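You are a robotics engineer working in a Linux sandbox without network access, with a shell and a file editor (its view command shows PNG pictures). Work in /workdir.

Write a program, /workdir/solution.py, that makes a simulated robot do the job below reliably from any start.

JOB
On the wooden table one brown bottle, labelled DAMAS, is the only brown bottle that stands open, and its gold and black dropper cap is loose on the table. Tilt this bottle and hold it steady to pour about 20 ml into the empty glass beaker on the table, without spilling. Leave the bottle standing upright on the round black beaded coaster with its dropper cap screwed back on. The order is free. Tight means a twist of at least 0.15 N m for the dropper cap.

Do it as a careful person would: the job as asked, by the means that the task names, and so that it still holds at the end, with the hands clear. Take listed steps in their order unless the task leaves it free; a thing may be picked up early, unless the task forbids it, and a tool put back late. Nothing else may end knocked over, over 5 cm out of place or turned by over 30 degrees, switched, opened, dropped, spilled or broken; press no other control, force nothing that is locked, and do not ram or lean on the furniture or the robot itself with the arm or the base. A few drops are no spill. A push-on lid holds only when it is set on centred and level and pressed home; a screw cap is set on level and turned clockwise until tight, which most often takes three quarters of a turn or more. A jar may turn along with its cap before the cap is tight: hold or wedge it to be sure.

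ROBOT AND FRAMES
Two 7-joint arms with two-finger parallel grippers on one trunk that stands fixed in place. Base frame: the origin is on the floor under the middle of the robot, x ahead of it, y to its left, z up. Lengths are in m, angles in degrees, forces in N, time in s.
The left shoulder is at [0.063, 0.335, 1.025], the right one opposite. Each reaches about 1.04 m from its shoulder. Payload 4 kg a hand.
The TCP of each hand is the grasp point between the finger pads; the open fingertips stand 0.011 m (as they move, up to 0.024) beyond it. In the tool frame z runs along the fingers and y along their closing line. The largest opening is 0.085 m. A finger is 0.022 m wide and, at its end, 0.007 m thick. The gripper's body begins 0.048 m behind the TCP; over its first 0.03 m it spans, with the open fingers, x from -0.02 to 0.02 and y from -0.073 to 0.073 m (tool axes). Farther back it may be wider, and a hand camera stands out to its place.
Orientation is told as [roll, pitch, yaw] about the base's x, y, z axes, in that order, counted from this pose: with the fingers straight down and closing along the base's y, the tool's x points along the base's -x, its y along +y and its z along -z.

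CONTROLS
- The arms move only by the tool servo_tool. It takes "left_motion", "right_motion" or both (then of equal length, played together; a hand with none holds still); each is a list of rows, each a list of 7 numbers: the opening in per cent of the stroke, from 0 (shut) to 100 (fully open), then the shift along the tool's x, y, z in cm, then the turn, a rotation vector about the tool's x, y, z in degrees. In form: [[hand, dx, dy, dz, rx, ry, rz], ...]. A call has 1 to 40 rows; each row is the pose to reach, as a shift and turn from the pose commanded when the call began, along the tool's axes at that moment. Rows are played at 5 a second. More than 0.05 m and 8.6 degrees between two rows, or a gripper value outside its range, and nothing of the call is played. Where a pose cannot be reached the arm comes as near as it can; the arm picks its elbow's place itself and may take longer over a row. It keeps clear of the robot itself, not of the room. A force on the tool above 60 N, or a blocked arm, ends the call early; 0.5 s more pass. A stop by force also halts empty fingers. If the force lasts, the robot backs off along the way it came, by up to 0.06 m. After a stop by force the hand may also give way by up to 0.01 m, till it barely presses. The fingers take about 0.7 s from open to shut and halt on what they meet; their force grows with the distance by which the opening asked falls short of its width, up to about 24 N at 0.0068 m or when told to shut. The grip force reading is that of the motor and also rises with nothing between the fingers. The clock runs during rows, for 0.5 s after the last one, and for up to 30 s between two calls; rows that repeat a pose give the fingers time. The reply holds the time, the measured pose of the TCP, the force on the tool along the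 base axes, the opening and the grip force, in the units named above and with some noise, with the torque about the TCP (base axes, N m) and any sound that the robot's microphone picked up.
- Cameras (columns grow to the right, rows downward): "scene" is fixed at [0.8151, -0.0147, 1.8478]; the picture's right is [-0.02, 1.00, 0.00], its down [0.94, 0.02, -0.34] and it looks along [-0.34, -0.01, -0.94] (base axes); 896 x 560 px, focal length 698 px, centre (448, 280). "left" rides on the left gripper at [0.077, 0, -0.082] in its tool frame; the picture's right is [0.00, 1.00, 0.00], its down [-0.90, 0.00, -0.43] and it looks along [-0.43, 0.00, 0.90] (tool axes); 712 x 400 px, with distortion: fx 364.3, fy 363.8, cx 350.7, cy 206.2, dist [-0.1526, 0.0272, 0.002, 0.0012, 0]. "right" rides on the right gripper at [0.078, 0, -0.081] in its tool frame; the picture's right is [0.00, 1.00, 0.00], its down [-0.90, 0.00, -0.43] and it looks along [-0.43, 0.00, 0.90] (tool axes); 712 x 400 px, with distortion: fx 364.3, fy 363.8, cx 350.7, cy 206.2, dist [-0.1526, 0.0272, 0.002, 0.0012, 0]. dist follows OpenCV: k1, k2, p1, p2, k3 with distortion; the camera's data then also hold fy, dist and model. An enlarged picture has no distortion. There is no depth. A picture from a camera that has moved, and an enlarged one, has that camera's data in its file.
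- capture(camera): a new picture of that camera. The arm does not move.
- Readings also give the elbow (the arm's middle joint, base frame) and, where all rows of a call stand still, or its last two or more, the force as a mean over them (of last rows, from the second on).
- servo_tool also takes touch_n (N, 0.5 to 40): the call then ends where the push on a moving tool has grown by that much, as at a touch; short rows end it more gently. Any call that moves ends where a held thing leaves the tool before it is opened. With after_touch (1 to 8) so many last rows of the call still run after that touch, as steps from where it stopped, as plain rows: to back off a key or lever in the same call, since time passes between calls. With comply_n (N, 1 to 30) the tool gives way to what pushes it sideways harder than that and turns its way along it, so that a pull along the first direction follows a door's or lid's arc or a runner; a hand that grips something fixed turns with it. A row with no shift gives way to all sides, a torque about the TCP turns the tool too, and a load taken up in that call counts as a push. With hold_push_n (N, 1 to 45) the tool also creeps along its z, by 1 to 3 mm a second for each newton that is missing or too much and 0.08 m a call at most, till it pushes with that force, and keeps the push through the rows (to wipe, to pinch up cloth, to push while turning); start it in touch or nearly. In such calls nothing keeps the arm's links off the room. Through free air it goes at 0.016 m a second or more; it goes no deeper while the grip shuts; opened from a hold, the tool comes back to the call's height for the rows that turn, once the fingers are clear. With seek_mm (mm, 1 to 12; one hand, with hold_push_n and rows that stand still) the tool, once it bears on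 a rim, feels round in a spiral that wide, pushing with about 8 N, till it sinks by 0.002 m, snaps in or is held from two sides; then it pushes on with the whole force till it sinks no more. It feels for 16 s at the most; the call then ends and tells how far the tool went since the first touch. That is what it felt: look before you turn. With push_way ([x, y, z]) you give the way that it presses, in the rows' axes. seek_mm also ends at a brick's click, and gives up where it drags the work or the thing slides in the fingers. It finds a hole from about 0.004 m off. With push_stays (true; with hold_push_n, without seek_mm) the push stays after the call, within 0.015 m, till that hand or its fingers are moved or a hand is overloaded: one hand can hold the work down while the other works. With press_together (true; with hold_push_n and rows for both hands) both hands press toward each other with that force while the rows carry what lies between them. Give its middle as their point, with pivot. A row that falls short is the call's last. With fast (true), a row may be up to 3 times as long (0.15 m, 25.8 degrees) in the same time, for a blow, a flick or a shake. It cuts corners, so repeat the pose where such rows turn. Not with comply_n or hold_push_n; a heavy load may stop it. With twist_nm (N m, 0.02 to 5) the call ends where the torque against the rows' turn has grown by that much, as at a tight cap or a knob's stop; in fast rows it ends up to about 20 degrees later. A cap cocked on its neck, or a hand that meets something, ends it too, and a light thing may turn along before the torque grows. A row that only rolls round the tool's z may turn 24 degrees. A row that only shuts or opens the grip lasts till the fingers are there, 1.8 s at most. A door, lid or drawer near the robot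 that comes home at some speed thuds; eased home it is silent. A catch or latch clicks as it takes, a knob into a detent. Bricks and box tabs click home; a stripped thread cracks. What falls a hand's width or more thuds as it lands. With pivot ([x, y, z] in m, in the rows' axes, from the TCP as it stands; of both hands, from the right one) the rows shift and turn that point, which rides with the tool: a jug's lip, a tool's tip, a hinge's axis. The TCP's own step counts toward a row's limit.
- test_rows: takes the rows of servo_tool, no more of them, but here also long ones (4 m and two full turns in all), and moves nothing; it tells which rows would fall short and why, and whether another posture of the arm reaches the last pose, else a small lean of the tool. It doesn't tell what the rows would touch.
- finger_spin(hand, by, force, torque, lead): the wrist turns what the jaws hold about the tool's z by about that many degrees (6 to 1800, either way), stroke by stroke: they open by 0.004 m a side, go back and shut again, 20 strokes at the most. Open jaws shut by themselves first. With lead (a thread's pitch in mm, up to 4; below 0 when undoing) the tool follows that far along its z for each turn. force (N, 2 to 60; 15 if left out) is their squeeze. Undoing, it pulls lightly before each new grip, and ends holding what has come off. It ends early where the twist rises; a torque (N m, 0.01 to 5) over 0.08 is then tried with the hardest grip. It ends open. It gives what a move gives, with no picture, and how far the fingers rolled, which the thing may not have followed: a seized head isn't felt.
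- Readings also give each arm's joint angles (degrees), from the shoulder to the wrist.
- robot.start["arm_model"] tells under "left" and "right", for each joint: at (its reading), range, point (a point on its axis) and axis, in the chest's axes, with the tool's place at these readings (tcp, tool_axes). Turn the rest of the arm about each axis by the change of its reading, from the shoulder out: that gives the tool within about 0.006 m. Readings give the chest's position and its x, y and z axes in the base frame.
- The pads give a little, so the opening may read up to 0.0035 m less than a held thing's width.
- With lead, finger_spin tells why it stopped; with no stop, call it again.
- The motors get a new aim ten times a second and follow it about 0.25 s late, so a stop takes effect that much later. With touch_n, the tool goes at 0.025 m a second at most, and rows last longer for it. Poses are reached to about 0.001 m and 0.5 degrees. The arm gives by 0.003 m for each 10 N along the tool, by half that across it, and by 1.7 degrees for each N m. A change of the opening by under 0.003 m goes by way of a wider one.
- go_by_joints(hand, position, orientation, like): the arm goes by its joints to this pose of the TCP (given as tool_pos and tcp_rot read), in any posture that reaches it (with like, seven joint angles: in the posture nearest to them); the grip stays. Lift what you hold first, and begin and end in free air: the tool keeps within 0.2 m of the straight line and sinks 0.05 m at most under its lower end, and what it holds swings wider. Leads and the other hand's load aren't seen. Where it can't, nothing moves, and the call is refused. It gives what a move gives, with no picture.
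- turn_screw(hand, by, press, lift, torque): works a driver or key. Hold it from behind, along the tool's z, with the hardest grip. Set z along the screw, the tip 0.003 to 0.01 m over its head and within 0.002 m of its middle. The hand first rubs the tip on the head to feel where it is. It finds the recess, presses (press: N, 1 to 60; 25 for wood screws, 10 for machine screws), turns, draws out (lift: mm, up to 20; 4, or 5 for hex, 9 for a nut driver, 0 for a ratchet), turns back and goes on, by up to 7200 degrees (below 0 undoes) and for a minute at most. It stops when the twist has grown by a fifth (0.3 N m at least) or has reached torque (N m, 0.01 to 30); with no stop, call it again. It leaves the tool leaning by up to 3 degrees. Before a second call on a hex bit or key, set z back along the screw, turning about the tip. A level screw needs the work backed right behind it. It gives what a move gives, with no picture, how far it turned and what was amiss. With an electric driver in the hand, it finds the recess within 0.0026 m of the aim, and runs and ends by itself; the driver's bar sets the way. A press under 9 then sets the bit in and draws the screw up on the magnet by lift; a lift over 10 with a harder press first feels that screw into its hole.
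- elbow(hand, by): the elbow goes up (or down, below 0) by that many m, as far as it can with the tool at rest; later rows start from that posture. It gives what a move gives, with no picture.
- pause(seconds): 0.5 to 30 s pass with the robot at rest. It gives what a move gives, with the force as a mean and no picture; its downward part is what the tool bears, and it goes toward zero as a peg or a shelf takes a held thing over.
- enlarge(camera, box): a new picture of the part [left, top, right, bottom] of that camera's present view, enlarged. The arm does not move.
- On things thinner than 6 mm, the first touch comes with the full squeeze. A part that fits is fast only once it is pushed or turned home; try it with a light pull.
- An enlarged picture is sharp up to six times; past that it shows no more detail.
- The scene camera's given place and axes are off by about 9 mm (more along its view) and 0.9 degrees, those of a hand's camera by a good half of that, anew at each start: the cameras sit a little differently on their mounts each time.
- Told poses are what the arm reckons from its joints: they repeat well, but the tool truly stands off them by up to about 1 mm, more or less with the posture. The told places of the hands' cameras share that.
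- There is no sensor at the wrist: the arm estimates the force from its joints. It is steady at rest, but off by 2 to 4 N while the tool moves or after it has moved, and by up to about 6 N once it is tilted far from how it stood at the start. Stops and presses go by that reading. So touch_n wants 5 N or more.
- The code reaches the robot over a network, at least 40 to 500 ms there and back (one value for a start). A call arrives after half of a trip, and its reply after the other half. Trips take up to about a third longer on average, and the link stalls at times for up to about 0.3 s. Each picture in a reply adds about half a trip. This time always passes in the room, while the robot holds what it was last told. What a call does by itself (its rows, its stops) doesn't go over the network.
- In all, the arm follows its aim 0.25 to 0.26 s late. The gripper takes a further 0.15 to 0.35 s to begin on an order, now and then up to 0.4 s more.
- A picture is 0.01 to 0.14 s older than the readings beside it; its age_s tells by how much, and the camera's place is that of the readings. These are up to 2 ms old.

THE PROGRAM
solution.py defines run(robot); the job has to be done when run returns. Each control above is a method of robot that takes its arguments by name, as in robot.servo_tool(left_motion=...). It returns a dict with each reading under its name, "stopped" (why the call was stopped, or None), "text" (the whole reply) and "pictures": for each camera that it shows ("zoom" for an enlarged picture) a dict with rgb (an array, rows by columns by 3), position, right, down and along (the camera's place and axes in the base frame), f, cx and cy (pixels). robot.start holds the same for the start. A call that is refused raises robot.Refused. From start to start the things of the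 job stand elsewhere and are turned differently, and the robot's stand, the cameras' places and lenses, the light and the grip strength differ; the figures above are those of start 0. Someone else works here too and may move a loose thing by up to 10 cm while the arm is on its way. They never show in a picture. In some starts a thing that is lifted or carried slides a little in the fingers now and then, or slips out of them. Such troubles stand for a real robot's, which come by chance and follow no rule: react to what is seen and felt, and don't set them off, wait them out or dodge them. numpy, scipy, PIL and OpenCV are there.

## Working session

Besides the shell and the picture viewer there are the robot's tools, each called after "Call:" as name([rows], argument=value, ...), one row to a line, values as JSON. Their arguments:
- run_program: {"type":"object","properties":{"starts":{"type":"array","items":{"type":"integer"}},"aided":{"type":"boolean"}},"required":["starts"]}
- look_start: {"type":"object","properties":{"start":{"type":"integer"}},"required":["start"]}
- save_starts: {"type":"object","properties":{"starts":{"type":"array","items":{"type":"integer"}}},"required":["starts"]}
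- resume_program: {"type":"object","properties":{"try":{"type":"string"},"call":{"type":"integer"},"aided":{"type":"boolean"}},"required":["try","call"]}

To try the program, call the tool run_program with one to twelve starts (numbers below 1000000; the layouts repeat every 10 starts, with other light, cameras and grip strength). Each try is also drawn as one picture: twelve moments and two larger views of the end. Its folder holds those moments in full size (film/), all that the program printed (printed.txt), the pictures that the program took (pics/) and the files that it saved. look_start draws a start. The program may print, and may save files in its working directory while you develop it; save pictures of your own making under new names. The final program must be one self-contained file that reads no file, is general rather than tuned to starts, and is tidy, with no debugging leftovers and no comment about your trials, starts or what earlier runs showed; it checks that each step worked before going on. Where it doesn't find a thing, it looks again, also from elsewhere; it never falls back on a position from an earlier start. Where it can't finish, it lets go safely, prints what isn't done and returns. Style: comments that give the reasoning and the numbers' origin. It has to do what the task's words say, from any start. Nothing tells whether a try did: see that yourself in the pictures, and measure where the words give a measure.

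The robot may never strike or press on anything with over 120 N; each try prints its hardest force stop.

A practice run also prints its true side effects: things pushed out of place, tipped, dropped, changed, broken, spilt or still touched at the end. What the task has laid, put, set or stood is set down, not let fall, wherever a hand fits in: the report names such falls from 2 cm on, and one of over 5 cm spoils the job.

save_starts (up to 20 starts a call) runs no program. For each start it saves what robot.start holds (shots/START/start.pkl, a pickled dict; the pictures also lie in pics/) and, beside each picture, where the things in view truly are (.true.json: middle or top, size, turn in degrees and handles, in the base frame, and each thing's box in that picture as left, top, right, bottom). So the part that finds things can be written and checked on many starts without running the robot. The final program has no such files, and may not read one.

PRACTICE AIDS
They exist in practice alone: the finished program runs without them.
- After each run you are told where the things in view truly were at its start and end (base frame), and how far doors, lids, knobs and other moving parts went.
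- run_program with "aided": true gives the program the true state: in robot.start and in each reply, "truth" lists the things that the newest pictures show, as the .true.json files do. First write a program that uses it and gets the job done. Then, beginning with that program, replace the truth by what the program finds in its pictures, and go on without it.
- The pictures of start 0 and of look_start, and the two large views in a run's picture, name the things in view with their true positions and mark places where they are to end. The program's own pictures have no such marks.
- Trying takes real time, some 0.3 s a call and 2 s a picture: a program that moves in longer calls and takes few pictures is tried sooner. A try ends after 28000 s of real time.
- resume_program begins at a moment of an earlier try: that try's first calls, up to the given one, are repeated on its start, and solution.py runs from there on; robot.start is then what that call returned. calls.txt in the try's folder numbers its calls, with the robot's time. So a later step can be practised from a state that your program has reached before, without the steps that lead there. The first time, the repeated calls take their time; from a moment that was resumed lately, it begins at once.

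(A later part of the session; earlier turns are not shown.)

View /tmp/m0.png

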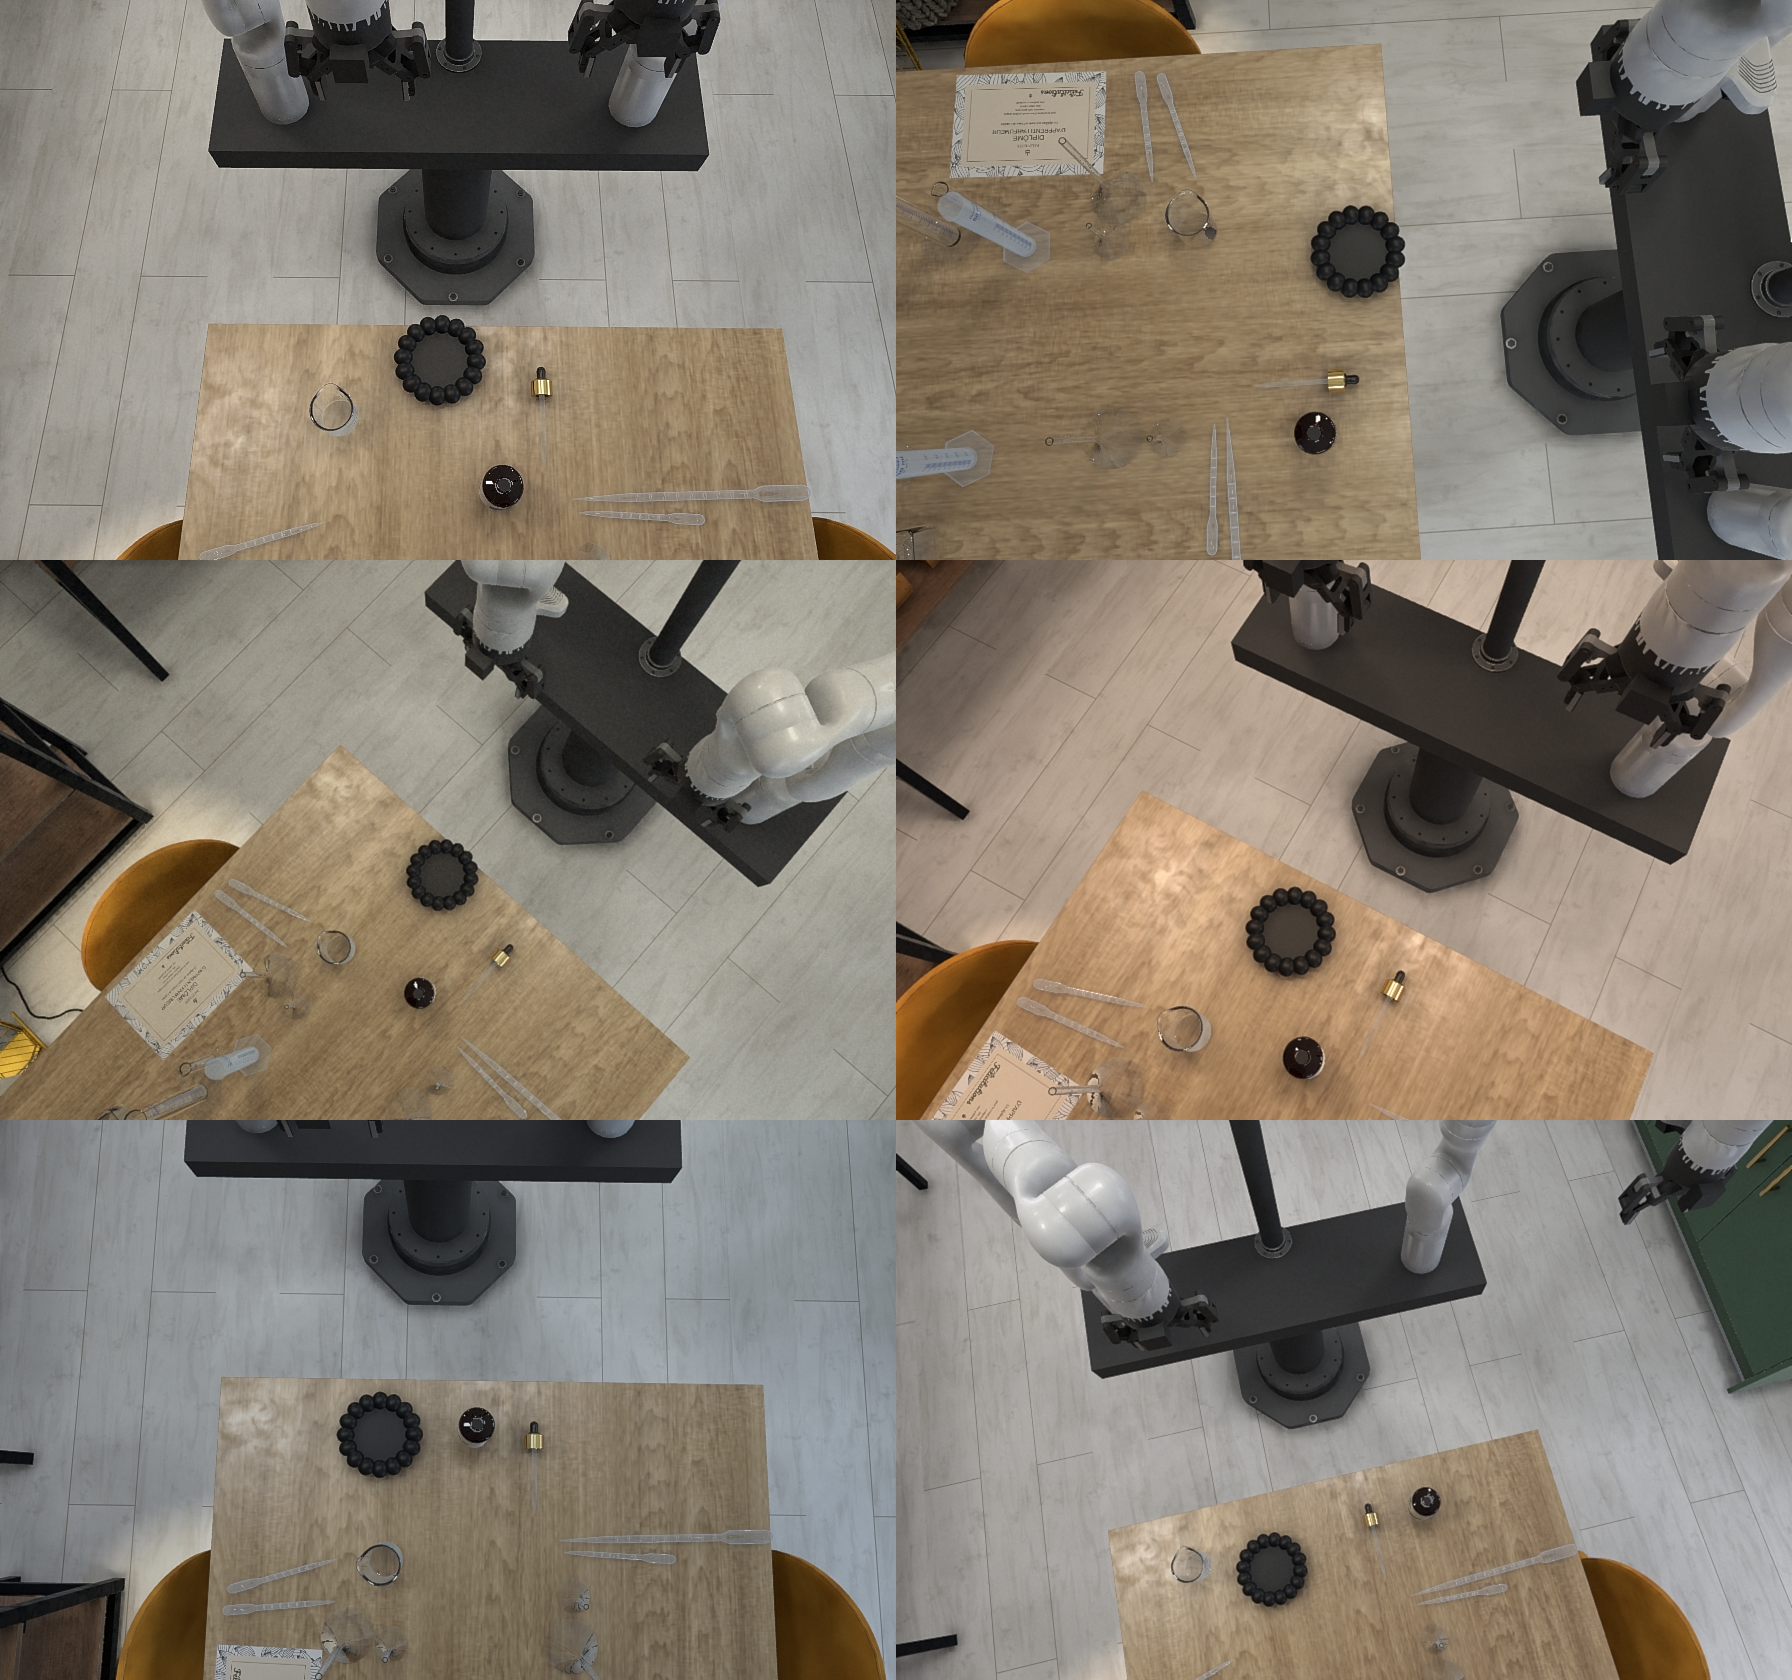

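View /tmp/m1.png

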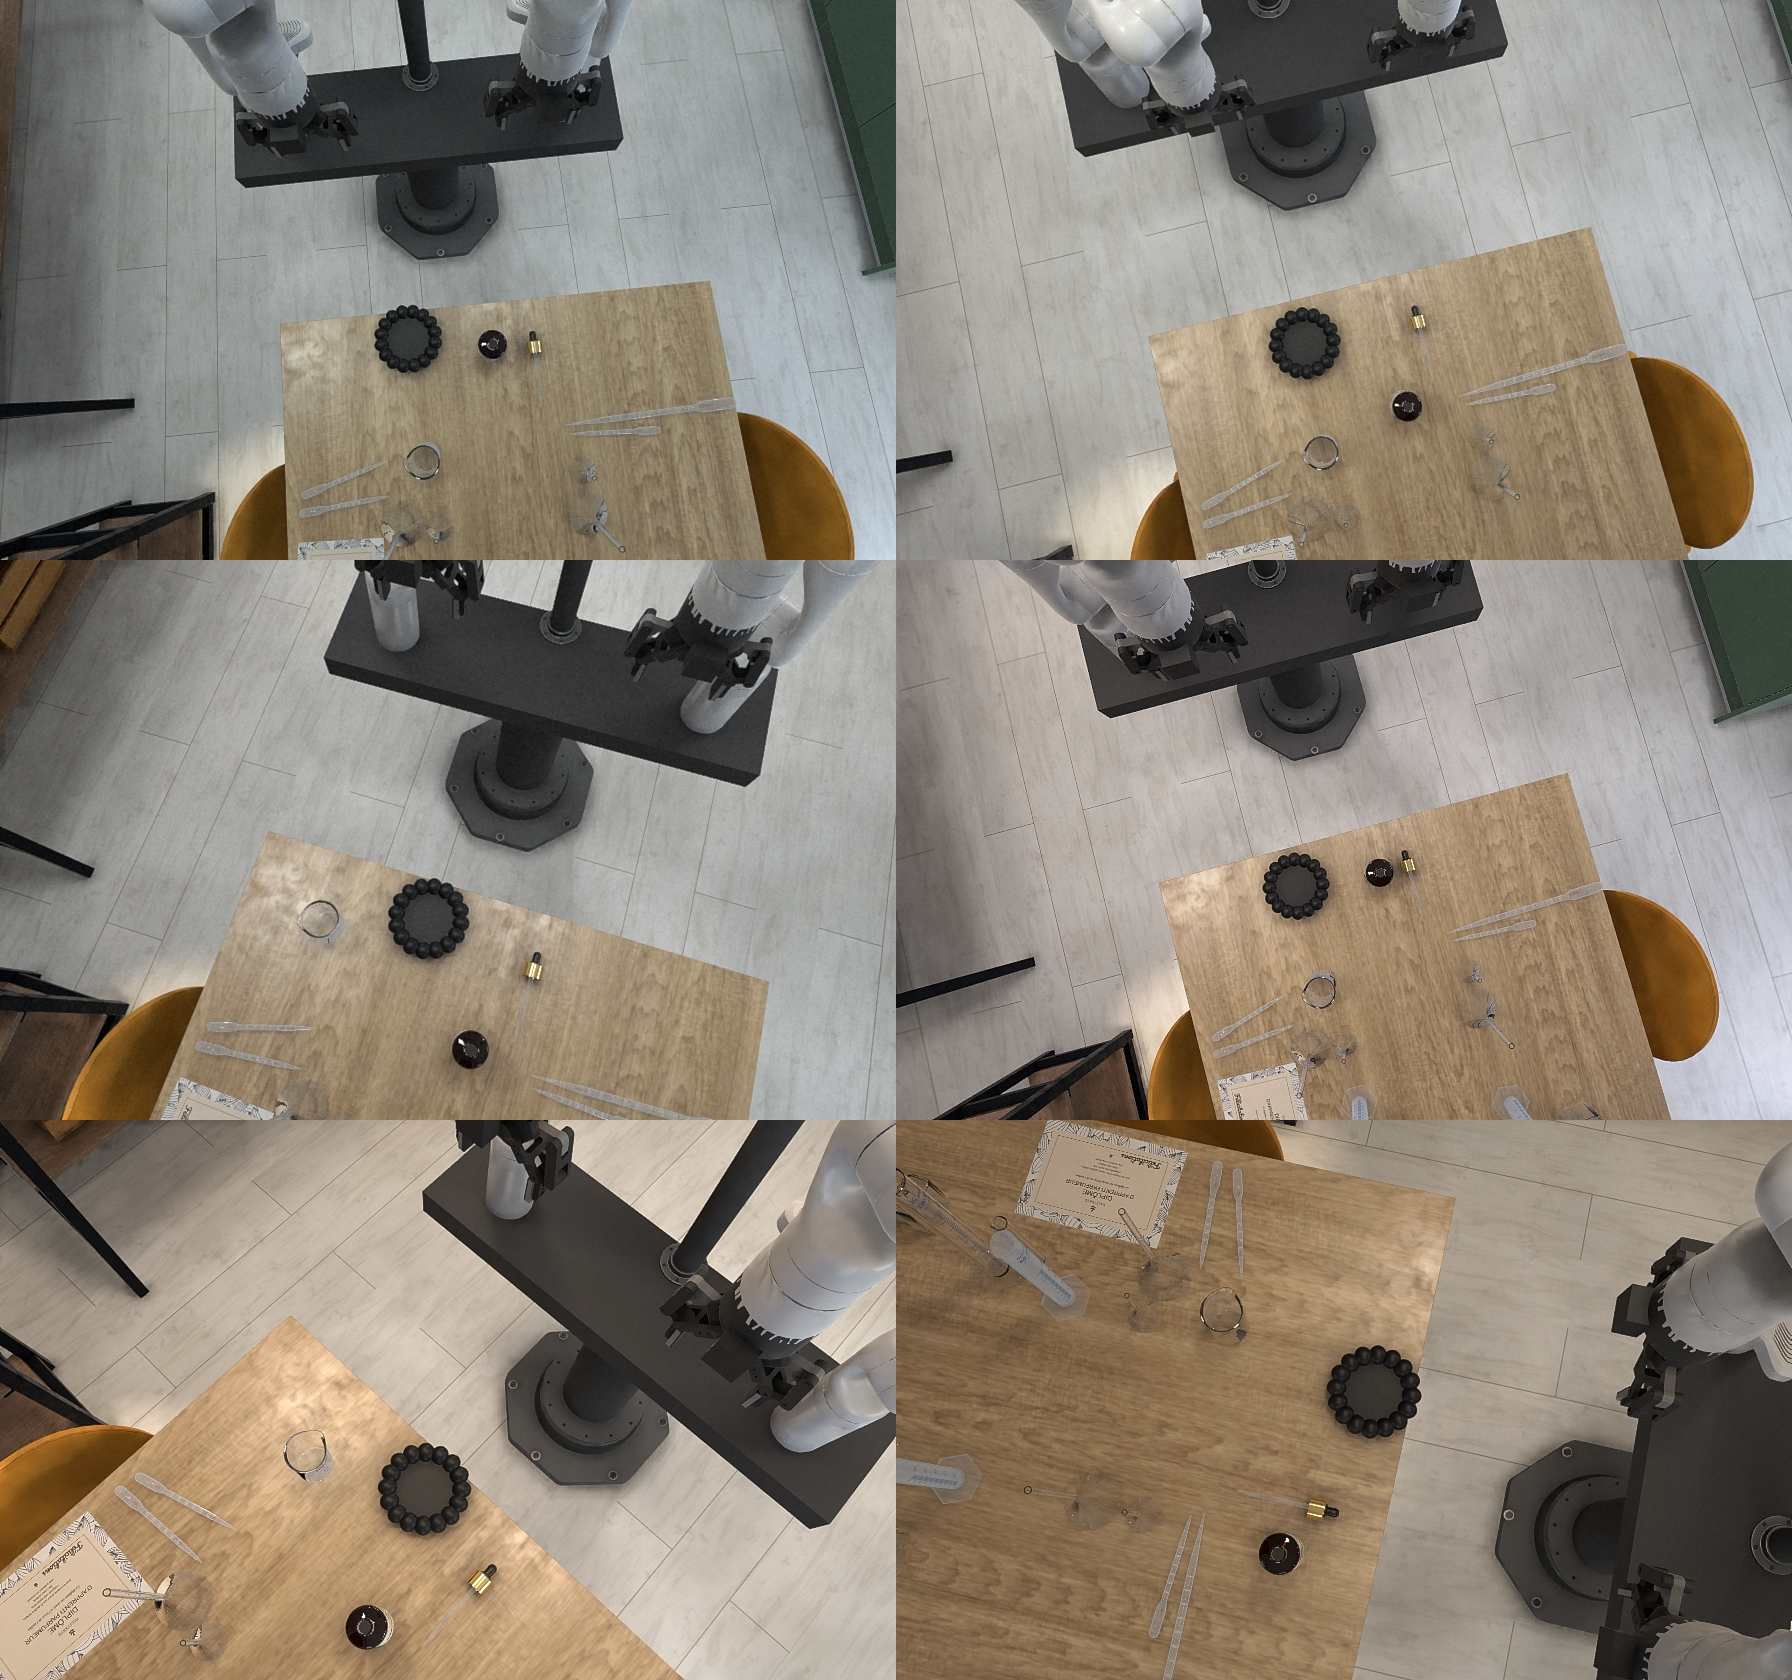

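```bash
mkdir -p /workdir/dev; cd /workdir; python3 -c "
import json,pickle
for s in range(20):
    d=json.load(open(f'shots/{s}/pics/000_scene.true.json'))
    st=pickle.load(open(f'shots/{s}/start.pkl','rb'))
    seen={}
    for c in ('scene','left','right'):
        for t in json.load(open(f'shots/{s}/pics/000_{c}.true.json'))['things']: seen[t['name']]=t['centre'][:2]
    p=st['pictures']['scene']
    print(s,seen,'|',p['position'],round(p['f']),st['left_tool_pos'],st['right_tool_pos'],st['left_tcp_rot'],st['right_tcp_rot'],st['chest position'])
"
cat > dev/kin.py <<'E'
import numpy as np
from scipy.spatial.transform import Rotation as Rot
DOWN=np.diag([-1.,1.,-1.])
def rot_from_rpy(rpy): return Rot.from_euler('xyz',rpy,degrees=True).as_matrix()@DOWN
def rpy_from_rot(R):
    import warnings
    with warnings.catch_warnings():
        warnings.simplefilter('ignore')
        return Rot.from_matrix(R@DOWN).as_euler('xyz',degrees=True)
def turn(axis,deg):
    a=np.asarray(axis,float); a=a/np.linalg.norm(a); t=np.radians(deg)
    K=np.array([[0,-a[2],a[1]],[a[2],0,-a[0]],[-a[1],a[0],0]])
    return np.eye(3)+np.sin(t)*K+(1-np.cos(t))*K@K
class Arm:
    def __init__(s,start,hand):
        m=start['arm_model'][hand]; C=np.array(start['chest axes']).T; c=np.array(start['chest position'])
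        s.axis=np.array(m['axis'])@C.T; s.axis/=np.linalg.norm(s.axis,axis=1)[:,None]
        s.point=np.array(m['point'])@C.T+c; s.q0=np.array(m['at']); s.range=np.array(m['range'])
        s.p0=C@np.array(m['tcp'])+c; s.R0=Rot.from_matrix(C@np.array(m['tool_axes']).T).as_matrix()
    def fk(s,q):
        R=np.eye(3); t=np.zeros(3); ax=[]; pt=[]
        for i in range(7):
            ax.append(R@s.axis[i]); pt.append(R@s.point[i]+t)
            Ri=turn(s.axis[i],q[i]-s.q0[i]); t=t+R@(s.point[i]-Ri@s.point[i]); R=R@Ri
        return R@s.p0+t,R@s.R0,np.array(ax),np.array(pt)
    def ik(s,p,R,q,n=60,margin=4):
        q=np.array(q,float); lo=s.range[:,0]+margin; hi=s.range[:,1]-margin
        for k in range(n):
            pp,RR,ax,pt=s.fk(q)
            e=np.r_[p-pp,0.3*Rot.from_matrix(R@RR.T).as_rotvec()]
            if np.linalg.norm(e)<3e-4: return q,True
            J=np.vstack([np.cross(ax,pp-pt).T,0.3*ax.T])
            free=np.ones(7)
            for _ in range(2):
                Jf=J*free
                d=np.degrees(Jf.T@np.linalg.solve(Jf@Jf.T+2e-4*np.eye(6),e))
                hit=((q<=lo)&(d<0))|((q>=hi)&(d>0))
                if not hit.any(): break
                free[hit]=0
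            d*=min(1,15/np.abs(d).max())
            q=np.clip(q+d,lo,hi)
        return q,False
def level(yaw,pitch=0):
    "tool pointing along heading yaw, pitched down, camera on top"
    z=np.array([np.cos(np.radians(pitch)),0,-np.sin(np.radians(pitch))]); y=np.array([0,-1.,0]); x=np.cross(y,z)
    return turn([0,0,1],yaw)@np.column_stack([x,y,z])
E
cat > /tmp/t.py <<'E'
import sys; sys.path.insert(0,'/workdir/dev')
from kin import *
import pickle
np.set_printoptions(precision=2,suppress=True,linewidth=160)
st=pickle.load(open('/workdir/shots/0/start.pkl','rb'))
for hand in('left','right'):
    A=Arm(st,hand)
    sg=1 if hand=='left' else -1
    print(hand,A.fk(np.zeros(7))[0],A.fk(np.zeros(7))[1])
    for p in ([0.77,0.05,1.0],[0.65,0.15,1.0],[0.63,0.08,1.0],[0.82,0.05,1.0],[0.6,-0.02,1.01],[0.68,-0.12,1.01]):
        for yaw in (0,-20*sg,-45*sg,-70*sg,-90*sg):
            q,ok=A.ik(np.array(p),level(yaw,8),[30,50,0,120,0,-60,0])
            print(p,yaw,ok,q,A.fk(q)[3][3])
E
python3 /tmp/t.py
```

```text
0 {'dropper bottle': [0.77, 0.05], 'glass beaker': [0.679, -0.158], 'beaded black coaster': [0.601, -0.026], 'dropper cap': [0.677, 0.11]} | [ 0.8151 -0.0147  1.8478] 698 [0.3276, 0.1851, 1.224] [0.3602, -0.1088, 1.2242] [0.0, 0.0, 0.0] [0.0, 0.0, 0.0] [-0.0, 0.0, 1.0249]
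1 {'dropper bottle': [0.667, 0.172], 'glass beaker': [0.81, -0.1], 'beaded black coaster': [0.602, -0.055], 'dropper cap': [0.677, 0.11]} | [0.6362 0.1634 1.9148] 769 [0.3381, 0.1655, 1.2239] [0.3636, -0.0959, 1.2235] [0.0, 0.0, 0.0] [0.0, 0.1, -0.1] [0.0002, -0.0, 1.0247]
2 {'dropper bottle': [0.77, 0.1], 'glass beaker': [0.81, -0.05], 'beaded black coaster': [0.602, -0.007], 'dropper cap': [0.677, 0.16]} | [0.7136 0.1233 2.2538] 769 [0.3241, 0.1908, 1.2246] [0.357, -0.1191, 1.2244] [-0.2, -0.1, -0.1] [0.0, -0.1, 0.0] [-0.0, 0.0, 1.0248]
3 {'dropper bottle': [0.77, 0.05], 'glass beaker': [0.81, -0.1], 'beaded black coaster': [0.633, -0.05], 'dropper cap': [0.677, 0.11]} | [0.7611 0.1023 1.8946] 689 [0.3271, 0.1865, 1.2568] [0.3346, -0.1715, 1.2239] [0.0, 0.0, 0.0] [0.1, 0.0, 0.0] [0.0002, 0.0001, 1.0247]
4 {'dropper bottle': [0.676, 0.074], 'glass beaker': [0.86, -0.05], 'beaded black coaster': [0.683, -0.062], 'dropper cap': [0.727, 0.16]} | [0.753  0.0361 1.9096] 665 [0.338, 0.165, 1.2237] [0.3635, -0.0956, 1.2239] [0.0, 0.0, 0.0] [0.0, 0.0, 0.0] [-0.0, -0.0, 1.0247]
5 {'dropper bottle': [0.638, 0.15], 'glass beaker': [0.647, -0.253], 'beaded black coaster': [0.682, -0.127]} | [0.7008 0.0028 2.0532] 614 [0.3073, 0.578, 1.2242] [0.3362, -0.1685, 1.2242] [0.0, 0.0, 0.0] [0.0, 0.0, 0.0] [0.0001, 0.0, 1.0248]
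6 {'dropper bottle': [0.634, 0.081], 'glass beaker': [0.81, -0.05], 'beaded black coaster': [0.602, -0.064], 'dropper cap': [0.677, 0.16]} | [0.6907 0.0246 1.8961] 525 [0.3382, 0.1648, 1.2239] [0.3444, -0.1516, 1.224] [-0.1, 0.0, 0.0] [0.0, 0.0, 0.0] [-0.0, -0.0001, 1.0248]
7 {'dropper bottle': [0.82, 0.05], 'glass beaker': [0.86, -0.1], 'beaded black coaster': [0.678, -0.088]} | [ 0.7366 -0.0278  2.2797] 769 [0.3315, 0.177, 1.2239] [0.3512, -0.1369, 1.2242] [-0.1, 0.1, 0.0] [0.0, -0.1, -0.1] [-0.0001, 0.0001, 1.0249]
8 {'dropper bottle': [0.82, 0.05], 'glass beaker': [0.716, -0.202], 'beaded black coaster': [0.66, -0.061], 'dropper cap': [0.727, 0.11]} | [0.7996 0.0266 1.8911] 613 [0.3399, 0.161, 1.2242] [0.3399, -0.1612, 1.2535] [0.0, -0.1, -0.1] [0.0, 0.0, -0.1] [0.0, 0.0001, 1.0247]
9 {'dropper bottle': [0.688, 0.051], 'glass beaker': [0.86, -0.1], 'beaded black coaster': [0.673, -0.1], 'dropper cap': [0.727, 0.11]} | [6.7900e-01 1.5000e-03 1.9285e+00] 517 [0.3384, 0.1641, 1.224] [0.3566, -0.1171, 1.2541] [0.0, 0.0, 0.0] [0.0, 0.1, 0.1] [-0.0001, -0.0002, 1.0247]
10 {'dropper bottle': [0.77, 0.05], 'glass beaker': [0.679, -0.158], 'beaded black coaster': [0.601, -0.026], 'dropper cap': [0.676, 0.11]} | [0.7111 0.1095 1.8474] 667 [0.3502, 0.1376, 1.224] [0.3416, -0.1567, 1.2584] [0.1, 0.0, 0.0] [0.0, 0.0, 0.1] [-0.0002, 0.0001, 1.0249]
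11 {'dropper bottle': [0.667, 0.172], 'glass beaker': [0.81, -0.1], 'beaded black coaster': [0.602, -0.055], 'dropper cap': [0.677, 0.11]} | [0.6014 0.1349 1.9221] 769 [0.3328, 0.1759, 1.2239] [0.3636, -0.0968, 1.2238] [0.1, 0.0, 0.0] [0.1, 0.0, -0.2] [-0.0, 0.0, 1.0246]
12 {'dropper bottle': [0.77, 0.1], 'glass beaker': [0.81, -0.05], 'beaded black coaster': [0.602, -0.007], 'dropper cap': [0.677, 0.16]} | [0.6874 0.0929 1.8955] 705 [0.3397, 0.1626, 1.2235] [0.3558, -0.1217, 1.2237] [0.1, 0.1, 0.1] [0.0, 0.0, 0.1] [-0.0, -0.0001, 1.0249]
13 {'dropper bottle': [0.77, 0.05], 'glass beaker': [0.81, -0.1], 'beaded black coaster': [0.633, -0.05], 'dropper cap': [0.677, 0.11]} | [0.669  0.0539 2.2739] 769 [0.3283, 0.1832, 1.2239] [0.3557, -0.1225, 1.2236] [-0.1, 0.0, 0.0] [0.1, 0.1, -0.1] [-0.0, -0.0002, 1.0249]
14 {'dropper bottle': [0.676, 0.074], 'glass beaker': [0.86, -0.05], 'beaded black coaster': [0.683, -0.062]} | [0.7637 0.0264 2.2654] 769 [0.3352, 0.171, 1.254] [0.3505, -0.135, 1.2244] [0.0, 0.0, 0.0] [-0.2, 0.0, 0.1] [-0.0, 0.0001, 1.0248]
15 {'dropper bottle': [0.638, 0.15], 'glass beaker': [0.647, -0.253], 'beaded black coaster': [0.682, -0.127], 'dropper cap': [0.677, 0.06]} | [0.6712 0.1472 2.0702] 653 [0.3071, 0.5774, 1.2238] [0.3565, -0.1197, 1.2238] [-0.1, 0.0, -0.1] [-0.1, 0.0, 0.0] [0.0001, 0.0001, 1.0248]
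16 {'dropper bottle': [0.634, 0.081], 'glass beaker': [0.81, -0.05], 'beaded black coaster': [0.602, -0.064], 'dropper cap': [0.677, 0.16]} | [0.662  0.0916 1.9026] 769 [0.3315, 0.1782, 1.2475] [0.36, -0.1095, 1.2239] [0.0, 0.0, 0.0] [0.0, 0.0, -0.1] [0.0001, -0.0002, 1.0248]
17 {'dropper bottle': [0.82, 0.05], 'glass beaker': [0.86, -0.1], 'beaded black coaster': [0.678, -0.088], 'dropper cap': [0.727, 0.11]} | [0.8774 0.0141 1.8849] 637 [0.34, 0.1596, 1.2246] [0.3462, -0.1466, 1.2237] [-0.1, -0.1, -0.1] [-0.1, 0.1, 0.1] [-0.0, 0.0, 1.025]
18 {'dropper bottle': [0.82, 0.05], 'glass beaker': [0.716, -0.202], 'beaded black coaster': [0.66, -0.061], 'dropper cap': [0.727, 0.11]} | [ 0.8479 -0.0354  2.2175] 769 [0.3546, 0.125, 1.2239] [0.3351, -0.1712, 1.2241] [0.0, 0.0, -0.1] [0.0, 0.0, -0.1] [-0.0002, -0.0001, 1.0247]
19 {'dropper bottle': [0.688, 0.051], 'glass beaker': [0.86, -0.1], 'beaded black coaster': [0.673, -0.1], 'dropper cap': [0.727, 0.11]} | [0.7515 0.0801 1.9053] 769 [0.3504, 0.1363, 1.2237] [0.3528, -0.1309, 1.2239] [0.0, 0.0, 0.0] [0.0, 0.0, 0.0] [-0.0002, -0.0001, 1.0249]
left [0.06 0.33 2.07] [[-1. -0.  0.]
 [ 0. -1. -0.]
 [ 0. -0.  1.]]
[0.77, 0.05, 1.0] 0 True [ 41.41  48.66  10.75  97.85 -43.69 -50.47  16.5 ] [0.3  0.12 1.3 ]
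[0.77, 0.05, 1.0] -20 True [ 24.63  45.96   3.42 104.73  -2.4  -52.58  -1.29] [0.34 0.21 1.32]
[0.77, 0.05, 1.0] -45 True [  4.3   49.21  -4.53  95.96  47.73 -53.7  -22.72] [0.38 0.31 1.3 ]
[0.77, 0.05, 1.0] -70 True [ -3.91  59.41  -6.24  69.72  88.11 -66.63 -51.08] [0.42 0.36 1.24]
[0.77, 0.05, 1.0] -90 True [ -3.41  75.93  -5.36  29.87 103.26 -88.43 -74.39] [0.47 0.36 1.13]
[0.65, 0.15, 1.0] 0 True [ 35.74  39.38   4.84 128.15 -33.42 -69.78   4.35] [0.28 0.18 1.35]
[0.65, 0.15, 1.0] -20 True [ 17.11  38.56   4.58 132.62   7.07 -73.48  -3.96] [0.31 0.26 1.35]
[0.65, 0.15, 1.0] -45 True [ -3.35  41.09   3.44 120.7   54.16 -72.61 -16.24] [0.34 0.35 1.34]
[0.65, 0.15, 1.0] -70 True [-12.49  48.96   0.31  96.13  88.47 -79.46 -35.29] [0.37 0.4  1.3 ]
[0.65, 0.15, 1.0] -90 True [-13.15  58.93  -1.92  70.38 105.15 -93.19 -49.61] [0.41 0.42 1.24]
[0.63, 0.08, 1.0] 0 True [ 45.93  40.5    3.64 123.07 -46.14 -68.58  10.22] [0.25 0.14 1.34]
[0.63, 0.08, 1.0] -20 True [ 28.44  38.75   1.97 131.47  -7.02 -72.12  -0.03] [0.29 0.21 1.35]
[0.63, 0.08, 1.0] -45 True [  5.97  40.17   1.12 124.45  42.36 -70.85 -10.95] [0.33 0.31 1.35]
[0.63, 0.08, 1.0] -70 True [ -5.96  46.77  -1.73 102.5   81.52 -74.3  -30.49] [0.36 0.37 1.31]
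[0.63, 0.08, 1.0] -90 True [ -7.82  55.82  -3.82  78.39 101.95 -86.3  -46.  ] [0.4  0.38 1.26]
[0.82, 0.05, 1.0] 0 True [ 39.43  52.25  13.4   88.64 -43.55 -43.9   17.72] [0.32 0.12 1.28]
[0.82, 0.05, 1.0] -20 True [ 22.4   49.42   3.55  94.91   0.38 -46.28  -2.95] [0.36 0.21 1.3 ]
[0.82, 0.05, 1.0] -45 True [  2.73  53.56  -6.61  84.67  53.23 -48.33 -28.85] [0.4  0.32 1.28]
[0.82, 0.05, 1.0] -70 True [ -3.15  65.68  -6.03  54.34  92.11 -66.54 -60.97] [0.44 0.36 1.2 ]
[0.82, 0.05, 1.0] -90 False [ -0.02  86.07  44.63   6.    53.46 -91.64 -89.07] [0.48 0.34 1.05]
[0.6, -0.02, 1.01] 0 True [ 58.36  42.29   3.23 111.92 -62.5  -66.76  21.87] [0.21 0.09 1.34]
[0.6, -0.02, 1.01] -20 True [ 43.96  38.46  -0.03 124.97 -25.96 -66.97   7.26] [0.25 0.15 1.35]
[0.6, -0.02, 1.01] -45 True [ 20.44  38.47  -2.35 125.2   24.38 -66.42  -5.38] [0.31 0.24 1.35]
[0.6, -0.02, 1.01] -70 True [  3.86  43.91  -6.   107.81  69.86 -66.38 -25.16] [0.35 0.32 1.33]
[0.6, -0.02, 1.01] -90 True [  0.21  52.13  -7.41  85.77  95.88 -76.57 -43.13] [0.39 0.33 1.28]
[0.68, -0.12, 1.01] 0 True [ 60.32  52.37   9.3   84.8  -72.12 -55.37  37.8 ] [0.23 0.04 1.28]
[0.68, -0.12, 1.01] -20 True [ 48.72  46.38   4.29 100.12 -32.9  -51.07  14.89] [0.27 0.1  1.31]
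[0.68, -0.12, 1.01] -45 True [ 26.32  45.73  -5.39 102.51  18.51 -50.37  -6.  ] [0.33 0.2  1.32]
[0.68, -0.12, 1.01] -70 True [ 10.12  52.53 -12.51  86.03  70.22 -52.51 -34.67] [0.39 0.28 1.28]
[0.68, -0.12, 1.01] -90 True [  8.25  62.71 -11.    60.25  98.01 -69.23 -58.74] [0.43 0.28 1.22]
right [ 0.06 -0.33  2.07] [[-1. -0. -0.]
 [ 0. -1.  0.]
 [-0.  0.  1.]]
[0.77, 0.05, 1.0] 0 True [ 50.6   54.16  13.21  83.59 -60.87 -46.61  29.99] [ 0.28 -0.07  1.27]
[0.77, 0.05, 1.0] 20 True [ 35.96  49.47   4.84  94.86 -16.84 -46.48   6.24] [ 0.32 -0.15  1.3 ]
[0.77, 0.05, 1.0] 45 True [ 14.02  51.22  -6.89  90.95  36.23 -46.59 -16.85] [ 0.38 -0.26  1.29]
[0.77, 0.05, 1.0] 70 True [  3.75  60.55 -10.13  67.63  84.64 -57.14 -50.42] [ 0.43 -0.31  1.23]
[0.77, 0.05, 1.0] 90 True [  4.42  77.    -7.    27.5  102.97 -80.57 -76.74] [ 0.47 -0.3   1.12]
[0.65, 0.15, 1.0] 0 True [ 63.51  54.18   7.48  82.61 -75.66 -58.99  39.98] [ 0.22 -0.03  1.27]
[0.65, 0.15, 1.0] 20 True [ 53.24  47.75   3.46  99.62 -38.64 -53.49  17.76] [ 0.25 -0.08  1.31]
[0.65, 0.15, 1.0] 45 True [ 31.78  46.28  -4.88 104.48  11.67 -52.53  -2.25] [ 0.32 -0.17  1.32]
[0.65, 0.15, 1.0] 70 True [ 14.02  52.01 -12.46  90.27  63.32 -52.01 -28.36] [ 0.38 -0.26  1.29]
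[0.65, 0.15, 1.0] 90 True [ 10.79  61.07 -11.82  66.74  94.6  -65.75 -53.36] [ 0.42 -0.27  1.23]
[0.63, 0.08, 1.0] 0 True [ 60.5   48.19   5.25  98.46 -67.31 -62.57  29.08] [ 0.22 -0.06  1.3 ]
[0.63, 0.08, 1.0] 20 True [ 48.02  43.31   1.34 112.98 -30.89 -60.74  11.21] [ 0.26 -0.12  1.33]
[0.63, 0.08, 1.0] 45 True [ 25.79  42.81  -3.81 115.23  18.35 -60.2   -4.35] [ 0.32 -0.21  1.33]
[0.63, 0.08, 1.0] 70 True [  8.88  48.35  -8.85  99.29  66.15 -59.99 -26.66] [ 0.37 -0.29  1.31]
[0.63, 0.08, 1.0] 90 True [  5.21  56.96  -9.49  76.51  94.63 -71.52 -47.66] [ 0.41 -0.3   1.26]
[0.82, 0.05, 1.0] 0 True [ 48.27  58.16  16.56  74.15 -63.37 -40.08  33.32] [ 0.3  -0.07  1.25]
[0.82, 0.05, 1.0] 20 True [ 33.35  53.11   5.68  85.18 -14.29 -40.17   5.07] [ 0.34 -0.15  1.28]
[0.82, 0.05, 1.0] 45 True [ 11.46  55.75  -9.49  79.64  43.04 -40.56 -22.46] [ 0.4  -0.27  1.26]
[0.82, 0.05, 1.0] 70 True [  4.43  66.93  -9.36  51.84  90.89 -57.43 -61.61] [ 0.45 -0.31  1.19]
[0.82, 0.05, 1.0] 90 False [  7.96  86.24  51.11   6.    46.98 -83.96 -90.44] [ 0.48 -0.28  1.05]
[0.6, -0.02, 1.01] 0 True [ 54.87  40.33   2.84 118.2  -57.54 -68.1   17.16] [ 0.22 -0.11  1.35]
[0.6, -0.02, 1.01] 20 True [ 38.99  37.32   0.11 129.85 -19.96 -69.87   4.33] [ 0.26 -0.17  1.36]
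[0.6, -0.02, 1.01] 45 True [ 15.12  37.82  -1.   127.65  30.92 -69.09  -6.93] [ 0.31 -0.27  1.36]
[0.6, -0.02, 1.01] 70 True [ -0.22  43.53  -4.31 108.6   74.34 -69.81 -26.18] [ 0.35 -0.34  1.33]
[0.6, -0.02, 1.01] 90 True [ -3.18  51.86  -5.93  86.17  98.2  -80.31 -42.85] [ 0.39 -0.35  1.29]
[0.68, -0.12, 1.01] 0 True [ 38.17  39.76   6.32 120.31 -36.62 -63.21   8.6 ] [ 0.28 -0.17  1.35]
[0.68, -0.12, 1.01] 20 True [ 20.01  38.27   3.63 125.62   3.42 -65.98  -3.23] [ 0.31 -0.25  1.36]
[0.68, -0.12, 1.01] 45 True [ -0.68  41.26   0.65 115.08  51.24 -66.56 -18.71] [ 0.34 -0.34  1.34]
[0.68, -0.12, 1.01] 70 True [-10.2   49.98  -2.45  90.59  87.5  -75.17 -39.74] [ 0.38 -0.39  1.3 ]
[0.68, -0.12, 1.01] 90 True [-10.59  61.04  -3.74  63.13 104.25 -90.92 -55.41] [ 0.42 -0.4   1.23]
```

```bash
cd /workdir; cat > dev/base.py <<'E'
import cv2, pickle
def save(name,pic):
    cv2.imwrite(name+'.png',cv2.cvtColor(pic['rgb'],cv2.COLOR_RGB2BGR))
    pickle.dump({k:v for k,v in pic.items() if k!='rgb'},open(name+'.pkl','wb'))
class Bot:
    def __init__(s,robot):
        s.r=robot; s.last=robot.start; s.grip={h:100*min(1,robot.start[h+'_width']/0.085) for h in('left','right')}
        s.truth={}
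        s.note(robot.start)
        s.arm={h:Arm(robot.start,h) for h in('left','right')} if 'arm_model' in robot.start else None
    def note(s,rep):
        s.last={**s.last,**rep}
        t=rep.get('truth')
        if t:
            for x in (t['things'] if isinstance(t,dict) else t): s.truth[x['name']]=x
        return rep
    def pose(s,h): return np.array(s.last[h+'_tool_pos']),rot_from_rpy(s.last[h+'_tcp_rot'])
    def jump(s,h,p,R,seed):
        q,ok=s.arm[h].ik(np.array(p),R,seed)
        print('jump',h,ok,q.round())
        return s.note(s.r.go_by_joints(hand=h,position=[float(x) for x in p],orientation=[float(x) for x in rpy_from_rot(R)],like=[float(x) for x in q]))
    def rows(s,h,poses,grip=None):
        p0,R0=s.pose(h)
        g=s.grip[h] if grip is None else grip
        return [[float(g),*map(float,100*R0.T@(p-p0)),*map(float,Rot.from_matrix(R0.T@R).as_rotvec(degrees=True))] for p,R in poses]
    def move(s,h,p,R=None,step=0.03,deg=6,grip=None,hold=0,**kw):
        p0,R0=s.pose(h); p=np.array(p,float); R=R0 if R is None else R
        rv=Rot.from_matrix(R@R0.T).as_rotvec()
        n=int(max(1,np.ceil(np.linalg.norm(p-p0)/step),np.ceil(np.degrees(np.linalg.norm(rv))/deg)))
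        poses=[(p0+(p-p0)*k/n,Rot.from_rotvec(rv*k/n).as_matrix()@R0) for k in range(1,n+1)]+[(p,R)]*hold
        if grip is not None: s.grip[h]=grip
        for i in range(0,len(poses),40):
            rep=s.note(s.r.servo_tool(**{h+'_motion':s.rows(h,poses[i:i+40])},**kw))
            if rep['stopped']: print('stopped',rep['stopped']); break
        return rep
    def setgrip(s,h,g):
        s.grip[h]=g
        return s.note(s.r.servo_tool(**{h+'_motion':[[g,0,0,0,0,0,0]]*2}))
    def cap(s,c,name=None):
        p=s.note(s.r.capture(camera=c))['pictures'][c]
        if name: save(name,p)
        return p
    def zoom(s,c,box,name=None):
        p=s.note(s.r.enlarge(camera=c,box=[int(x) for x in box]))['pictures']['zoom']
        if name: save(name,p)
        return p
def project(pic,P):
    d=np.atleast_2d(P)-pic['position']
    x=d@pic['right']/(d@pic['along']); y=d@pic['down']/(d@pic['along'])
    if pic.get('dist') is not None:
        k1,k2,p1,p2,k3=pic['dist']; r2=x*x+y*y; g=1+k1*r2+k2*r2**2+k3*r2**3
        x,y=x*g+2*p1*x*y+p2*(r2+2*x*x),y*g+p1*(r2+2*y*y)+2*p2*x*y
    return np.stack([pic['cx']+pic['f']*x,pic['cy']+pic.get('fy',pic['f'])*y],-1).reshape(np.shape(P)[:-1]+(2,))
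def zoom_at(b,c,pic,P,half,name):
    u=project(pic,np.array(P)); r=half*pic['f']/((np.array(P)-pic['position'])@pic['along'])
    H,W=pic['rgb'].shape[:2]
    box=[max(0,u[0]-r),max(0,u[1]-r),min(W,u[0]+r),min(H,u[1]+r)]
    try: return b.zoom(c,box,name)
    except Exception as e: print('zoom',name,box,e)
E
cat > dev/e1.py <<'E'
def run(robot):
    b=Bot(robot); print(robot.start['truth'])
    T=b.truth
    B=np.array(T['dropper bottle']['centre']); K=np.array(T['glass beaker']['centre']); C=np.array(T['dropper cap']['centre']); O=np.array(T['beaded black coaster']['centre'])
    sc=robot.start['pictures']['scene']
    for n,P in (('b',B),('k',K),('c',C),('o',O)): zoom_at(b,'scene',sc,P,0.08,'s_'+n)
    seed=[30,50,0,120,0,-60,0]
    R=level(-25,10)
    rep=b.jump('left',B-R[:,2]*0.16+[0,0,0.1],R,seed); print(rep['text']); print(rep.keys())
    R2=level(45,10)
    rep=b.jump('right',K-R2[:,2]*0.14+[0,0,0.12],R2,seed)
    b.cap('scene','sc1')
    p=b.cap('left','l1'); zoom_at(b,'left',p,B,0.08,'l1b'); zoom_at(b,'left',p,C,0.08,'l1c')
    p=b.cap('right','r1'); zoom_at(b,'right',p,K,0.06,'r1k')
    rep=b.move('left',B-R[:,2]*0.09+[0,0,0.02]); print(rep['text'],rep['pictures'].keys())
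    p=b.cap('left','l2'); zoom_at(b,'left',p,B,0.08,'l2b'); zoom_at(b,'left',p,B+[0,0,0.05],0.03,'l2n')
    rep=b.move('right',K-R2[:,2]*0.1+[0,0,0.04])
    p=b.cap('right','r2'); zoom_at(b,'right',p,K,0.06,'r2k');zoom_at(b,'right',p,B,0.08,'r2b');zoom_at(b,'right',p,C,0.08,'r2c');zoom_at(b,'right',p,O,0.08,'r2o')
    b.cap('scene','sc2')
    print(b.last['truth'])
E
cat dev/kin.py dev/base.py dev/e1.py > solution.py
```

```text
(no output)
```

Call:
run_program(starts=[0], aided=true)

```text
start 0: the program ran to its end; ended at 25 s after 23 calls; force stops 0; side effects: none; picture: runs/002_start0/film.png
truly, at the start (base frame, m): dropper bottle middle [0.77, 0.05, 1.003], turned -90.0 degrees; glass beaker middle [0.679, -0.158, 0.977], turned -172.0 degrees; beaded black coaster middle [0.601, -0.026, 0.951], turned 81.0 degrees; dropper cap middle [0.677, 0.11, 0.955], turned -90.0 degrees
truly, at the end (base frame, m): dropper bottle middle [0.77, 0.05, 1.003], turned -90.0 degrees; glass beaker middle [0.679, -0.158, 0.977], turned -172.0 degrees; beaded black coaster middle [0.601, -0.026, 0.951], turned 81.0 degrees; dropper cap middle [0.677, 0.11, 0.955], turned -90.0 degrees; small glass funnel middle [0.856, 0.166, 0.985], turned -90.0 degrees; short plastic pipette middle [0.8, 0.231, 0.945], turned 178.0 degrees; short plastic pipette middle [0.833, -0.244, 0.945], turned 16.0 degrees; long glass funnel middle [0.925, 0.163, 1.045], turned -90.0 degrees; short plastic pipette middle [0.876, -0.247, 0.945], turned 6.0 degrees; long plastic pipette middle [0.775, 0.296, 0.947], turned -177.0 degrees; small glass funnel middle [0.925, -0.089, 0.985], turned -90.0 degrees; long glass funnel middle [0.915, -0.151, 1.043], turned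 -90.0 degrees; plastic measuring cylinder middle [1.035, -0.09, 1.04], turned 90.0 degrees; plastic measuring cylinder middle [1.105, 0.176, 1.04], turned 82.0 degrees; diploma card middle [1.035, -0.262, 0.94], turned -2.0 degrees
, 3.9, 121.9, 80.2, -71.2, -38.7]
right_elbow: [0.1889, -0.3881, 1.4209]
left joints allow a turn about the tool's z of: [350.0, -350.0]
chest position: [-0.0, 0.0, 1.0249]
chest axes: [[1.0, 0.0, 0.0], [0.0, 1.0, 0.0], [0.0, 0.0, 1.0]] dict_keys([])
[{'name': 'dropper bottle', 'centre': [0.77, 0.05, 1.003], 'size': [0.048, 0.048, 0.127], 'yaw': -90.0, 'tilt': 0, 'foot_top_z': [0.94, 1.067]}, {'name': 'glass beaker', 'centre': [0.679, -0.158, 0.977], 'size': [0.054, 0.054, 0.073], 'yaw': -172.0, 'tilt': 0, 'foot_top_z': [0.94, 1.013]}, {'name': 'beaded black coaster', 'centre': [0.601, -0.026, 0.951], 'size': [0.125, 0.125, 0.021], 'yaw': 81.0, 'tilt': 0, 'foot_top_z': [0.94, 0.961]}, {'name': 'dropper cap', 'centre': [0.677, 0.11, 0.955], 'size': [0.029, 0.029, 0.131], 'yaw': -90.0, 'tilt': 90, 'foot_top_z': [0.94, 0.969]}, {'name': 'small glass funnel', 'centre': [0.856, 0.166, 0.985], 'size': [0.048, 0.045, 0.09], 'yaw': -90.0, 'tilt': 180, 'foot_top_z': [0.94, 1.03]}, {'name': 'short plastic pipette', 'centre': [0.8, 0.231, 0.945], 'size': [0.013, 0.013, 0.156], 'yaw': 178.0, 'tilt': 88, 'foot_top_z': [0.934, 0.956]}, {'name': 'short plastic pipette', 'centre': [0.833, -0.244, 0.945], 'size': [0.013, 0.013, 0.156], 'yaw': 16.0, 'tilt': 88, 'foot_top_z': [0.934, 0.956]}, {'name': 'long glass funnel', 'centre': [0.925, 0.163, 1.045], 'size': [0.075, 0.071, 0.21], 'yaw': -90.0, 'tilt': 180, 'foot_top_z': [0.94, 1.15]}, {'name': 'short plastic pipette', 'centre': [0.876, -0.247, 0.945], 'size': [0.013, 0.013, 0.156], 'yaw': 6.0, 'tilt': 88, 'foot_top_z':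 [0.934, 0.956]}, {'name': 'long plastic pipette', 'centre': [0.775, 0.296, 0.947], 'size': [0.02, 0.02, 0.299], 'yaw': -177.0, 'tilt': 89, 'foot_top_z': [0.93, 0.963]}, {'name': 'small glass funnel', 'centre': [0.925, -0.089, 0.985], 'size': [0.048, 0.045, 0.09], 'yaw': -90.0, 'tilt': 180, 'foot_top_z': [0.94, 1.03]}, {'name': 'long glass funnel', 'centre': [0.915, -0.151, 1.043], 'size': [0.075, 0.071, 0.207], 'yaw': -90.0, 'tilt': 180, 'foot_top_z': [0.94, 1.147]}, {'name': 'plastic measuring cylinder', 'centre': [1.035, -0.09, 1.04], 'size': [0.069, 0.06, 0.2], 'yaw': 90.0, 'tilt': 0, 'foot_top_z': [0.94, 1.14]}, {'name': 'plastic measuring cylinder', 'centre': [1.105, 0.176, 1.04], 'size': [0.069, 0.06, 0.2], 'yaw': 82.0, 'tilt': 0, 'foot_top_z': [0.94, 1.14]}, {'name': 'diploma card', 'centre': [1.035, -0.262, 0.94], 'size': [0.205, 0.147, 0.001], 'yaw': -2.0, 'tilt': 0, 'foot_top_z': [0.94, 0.941]}]
```

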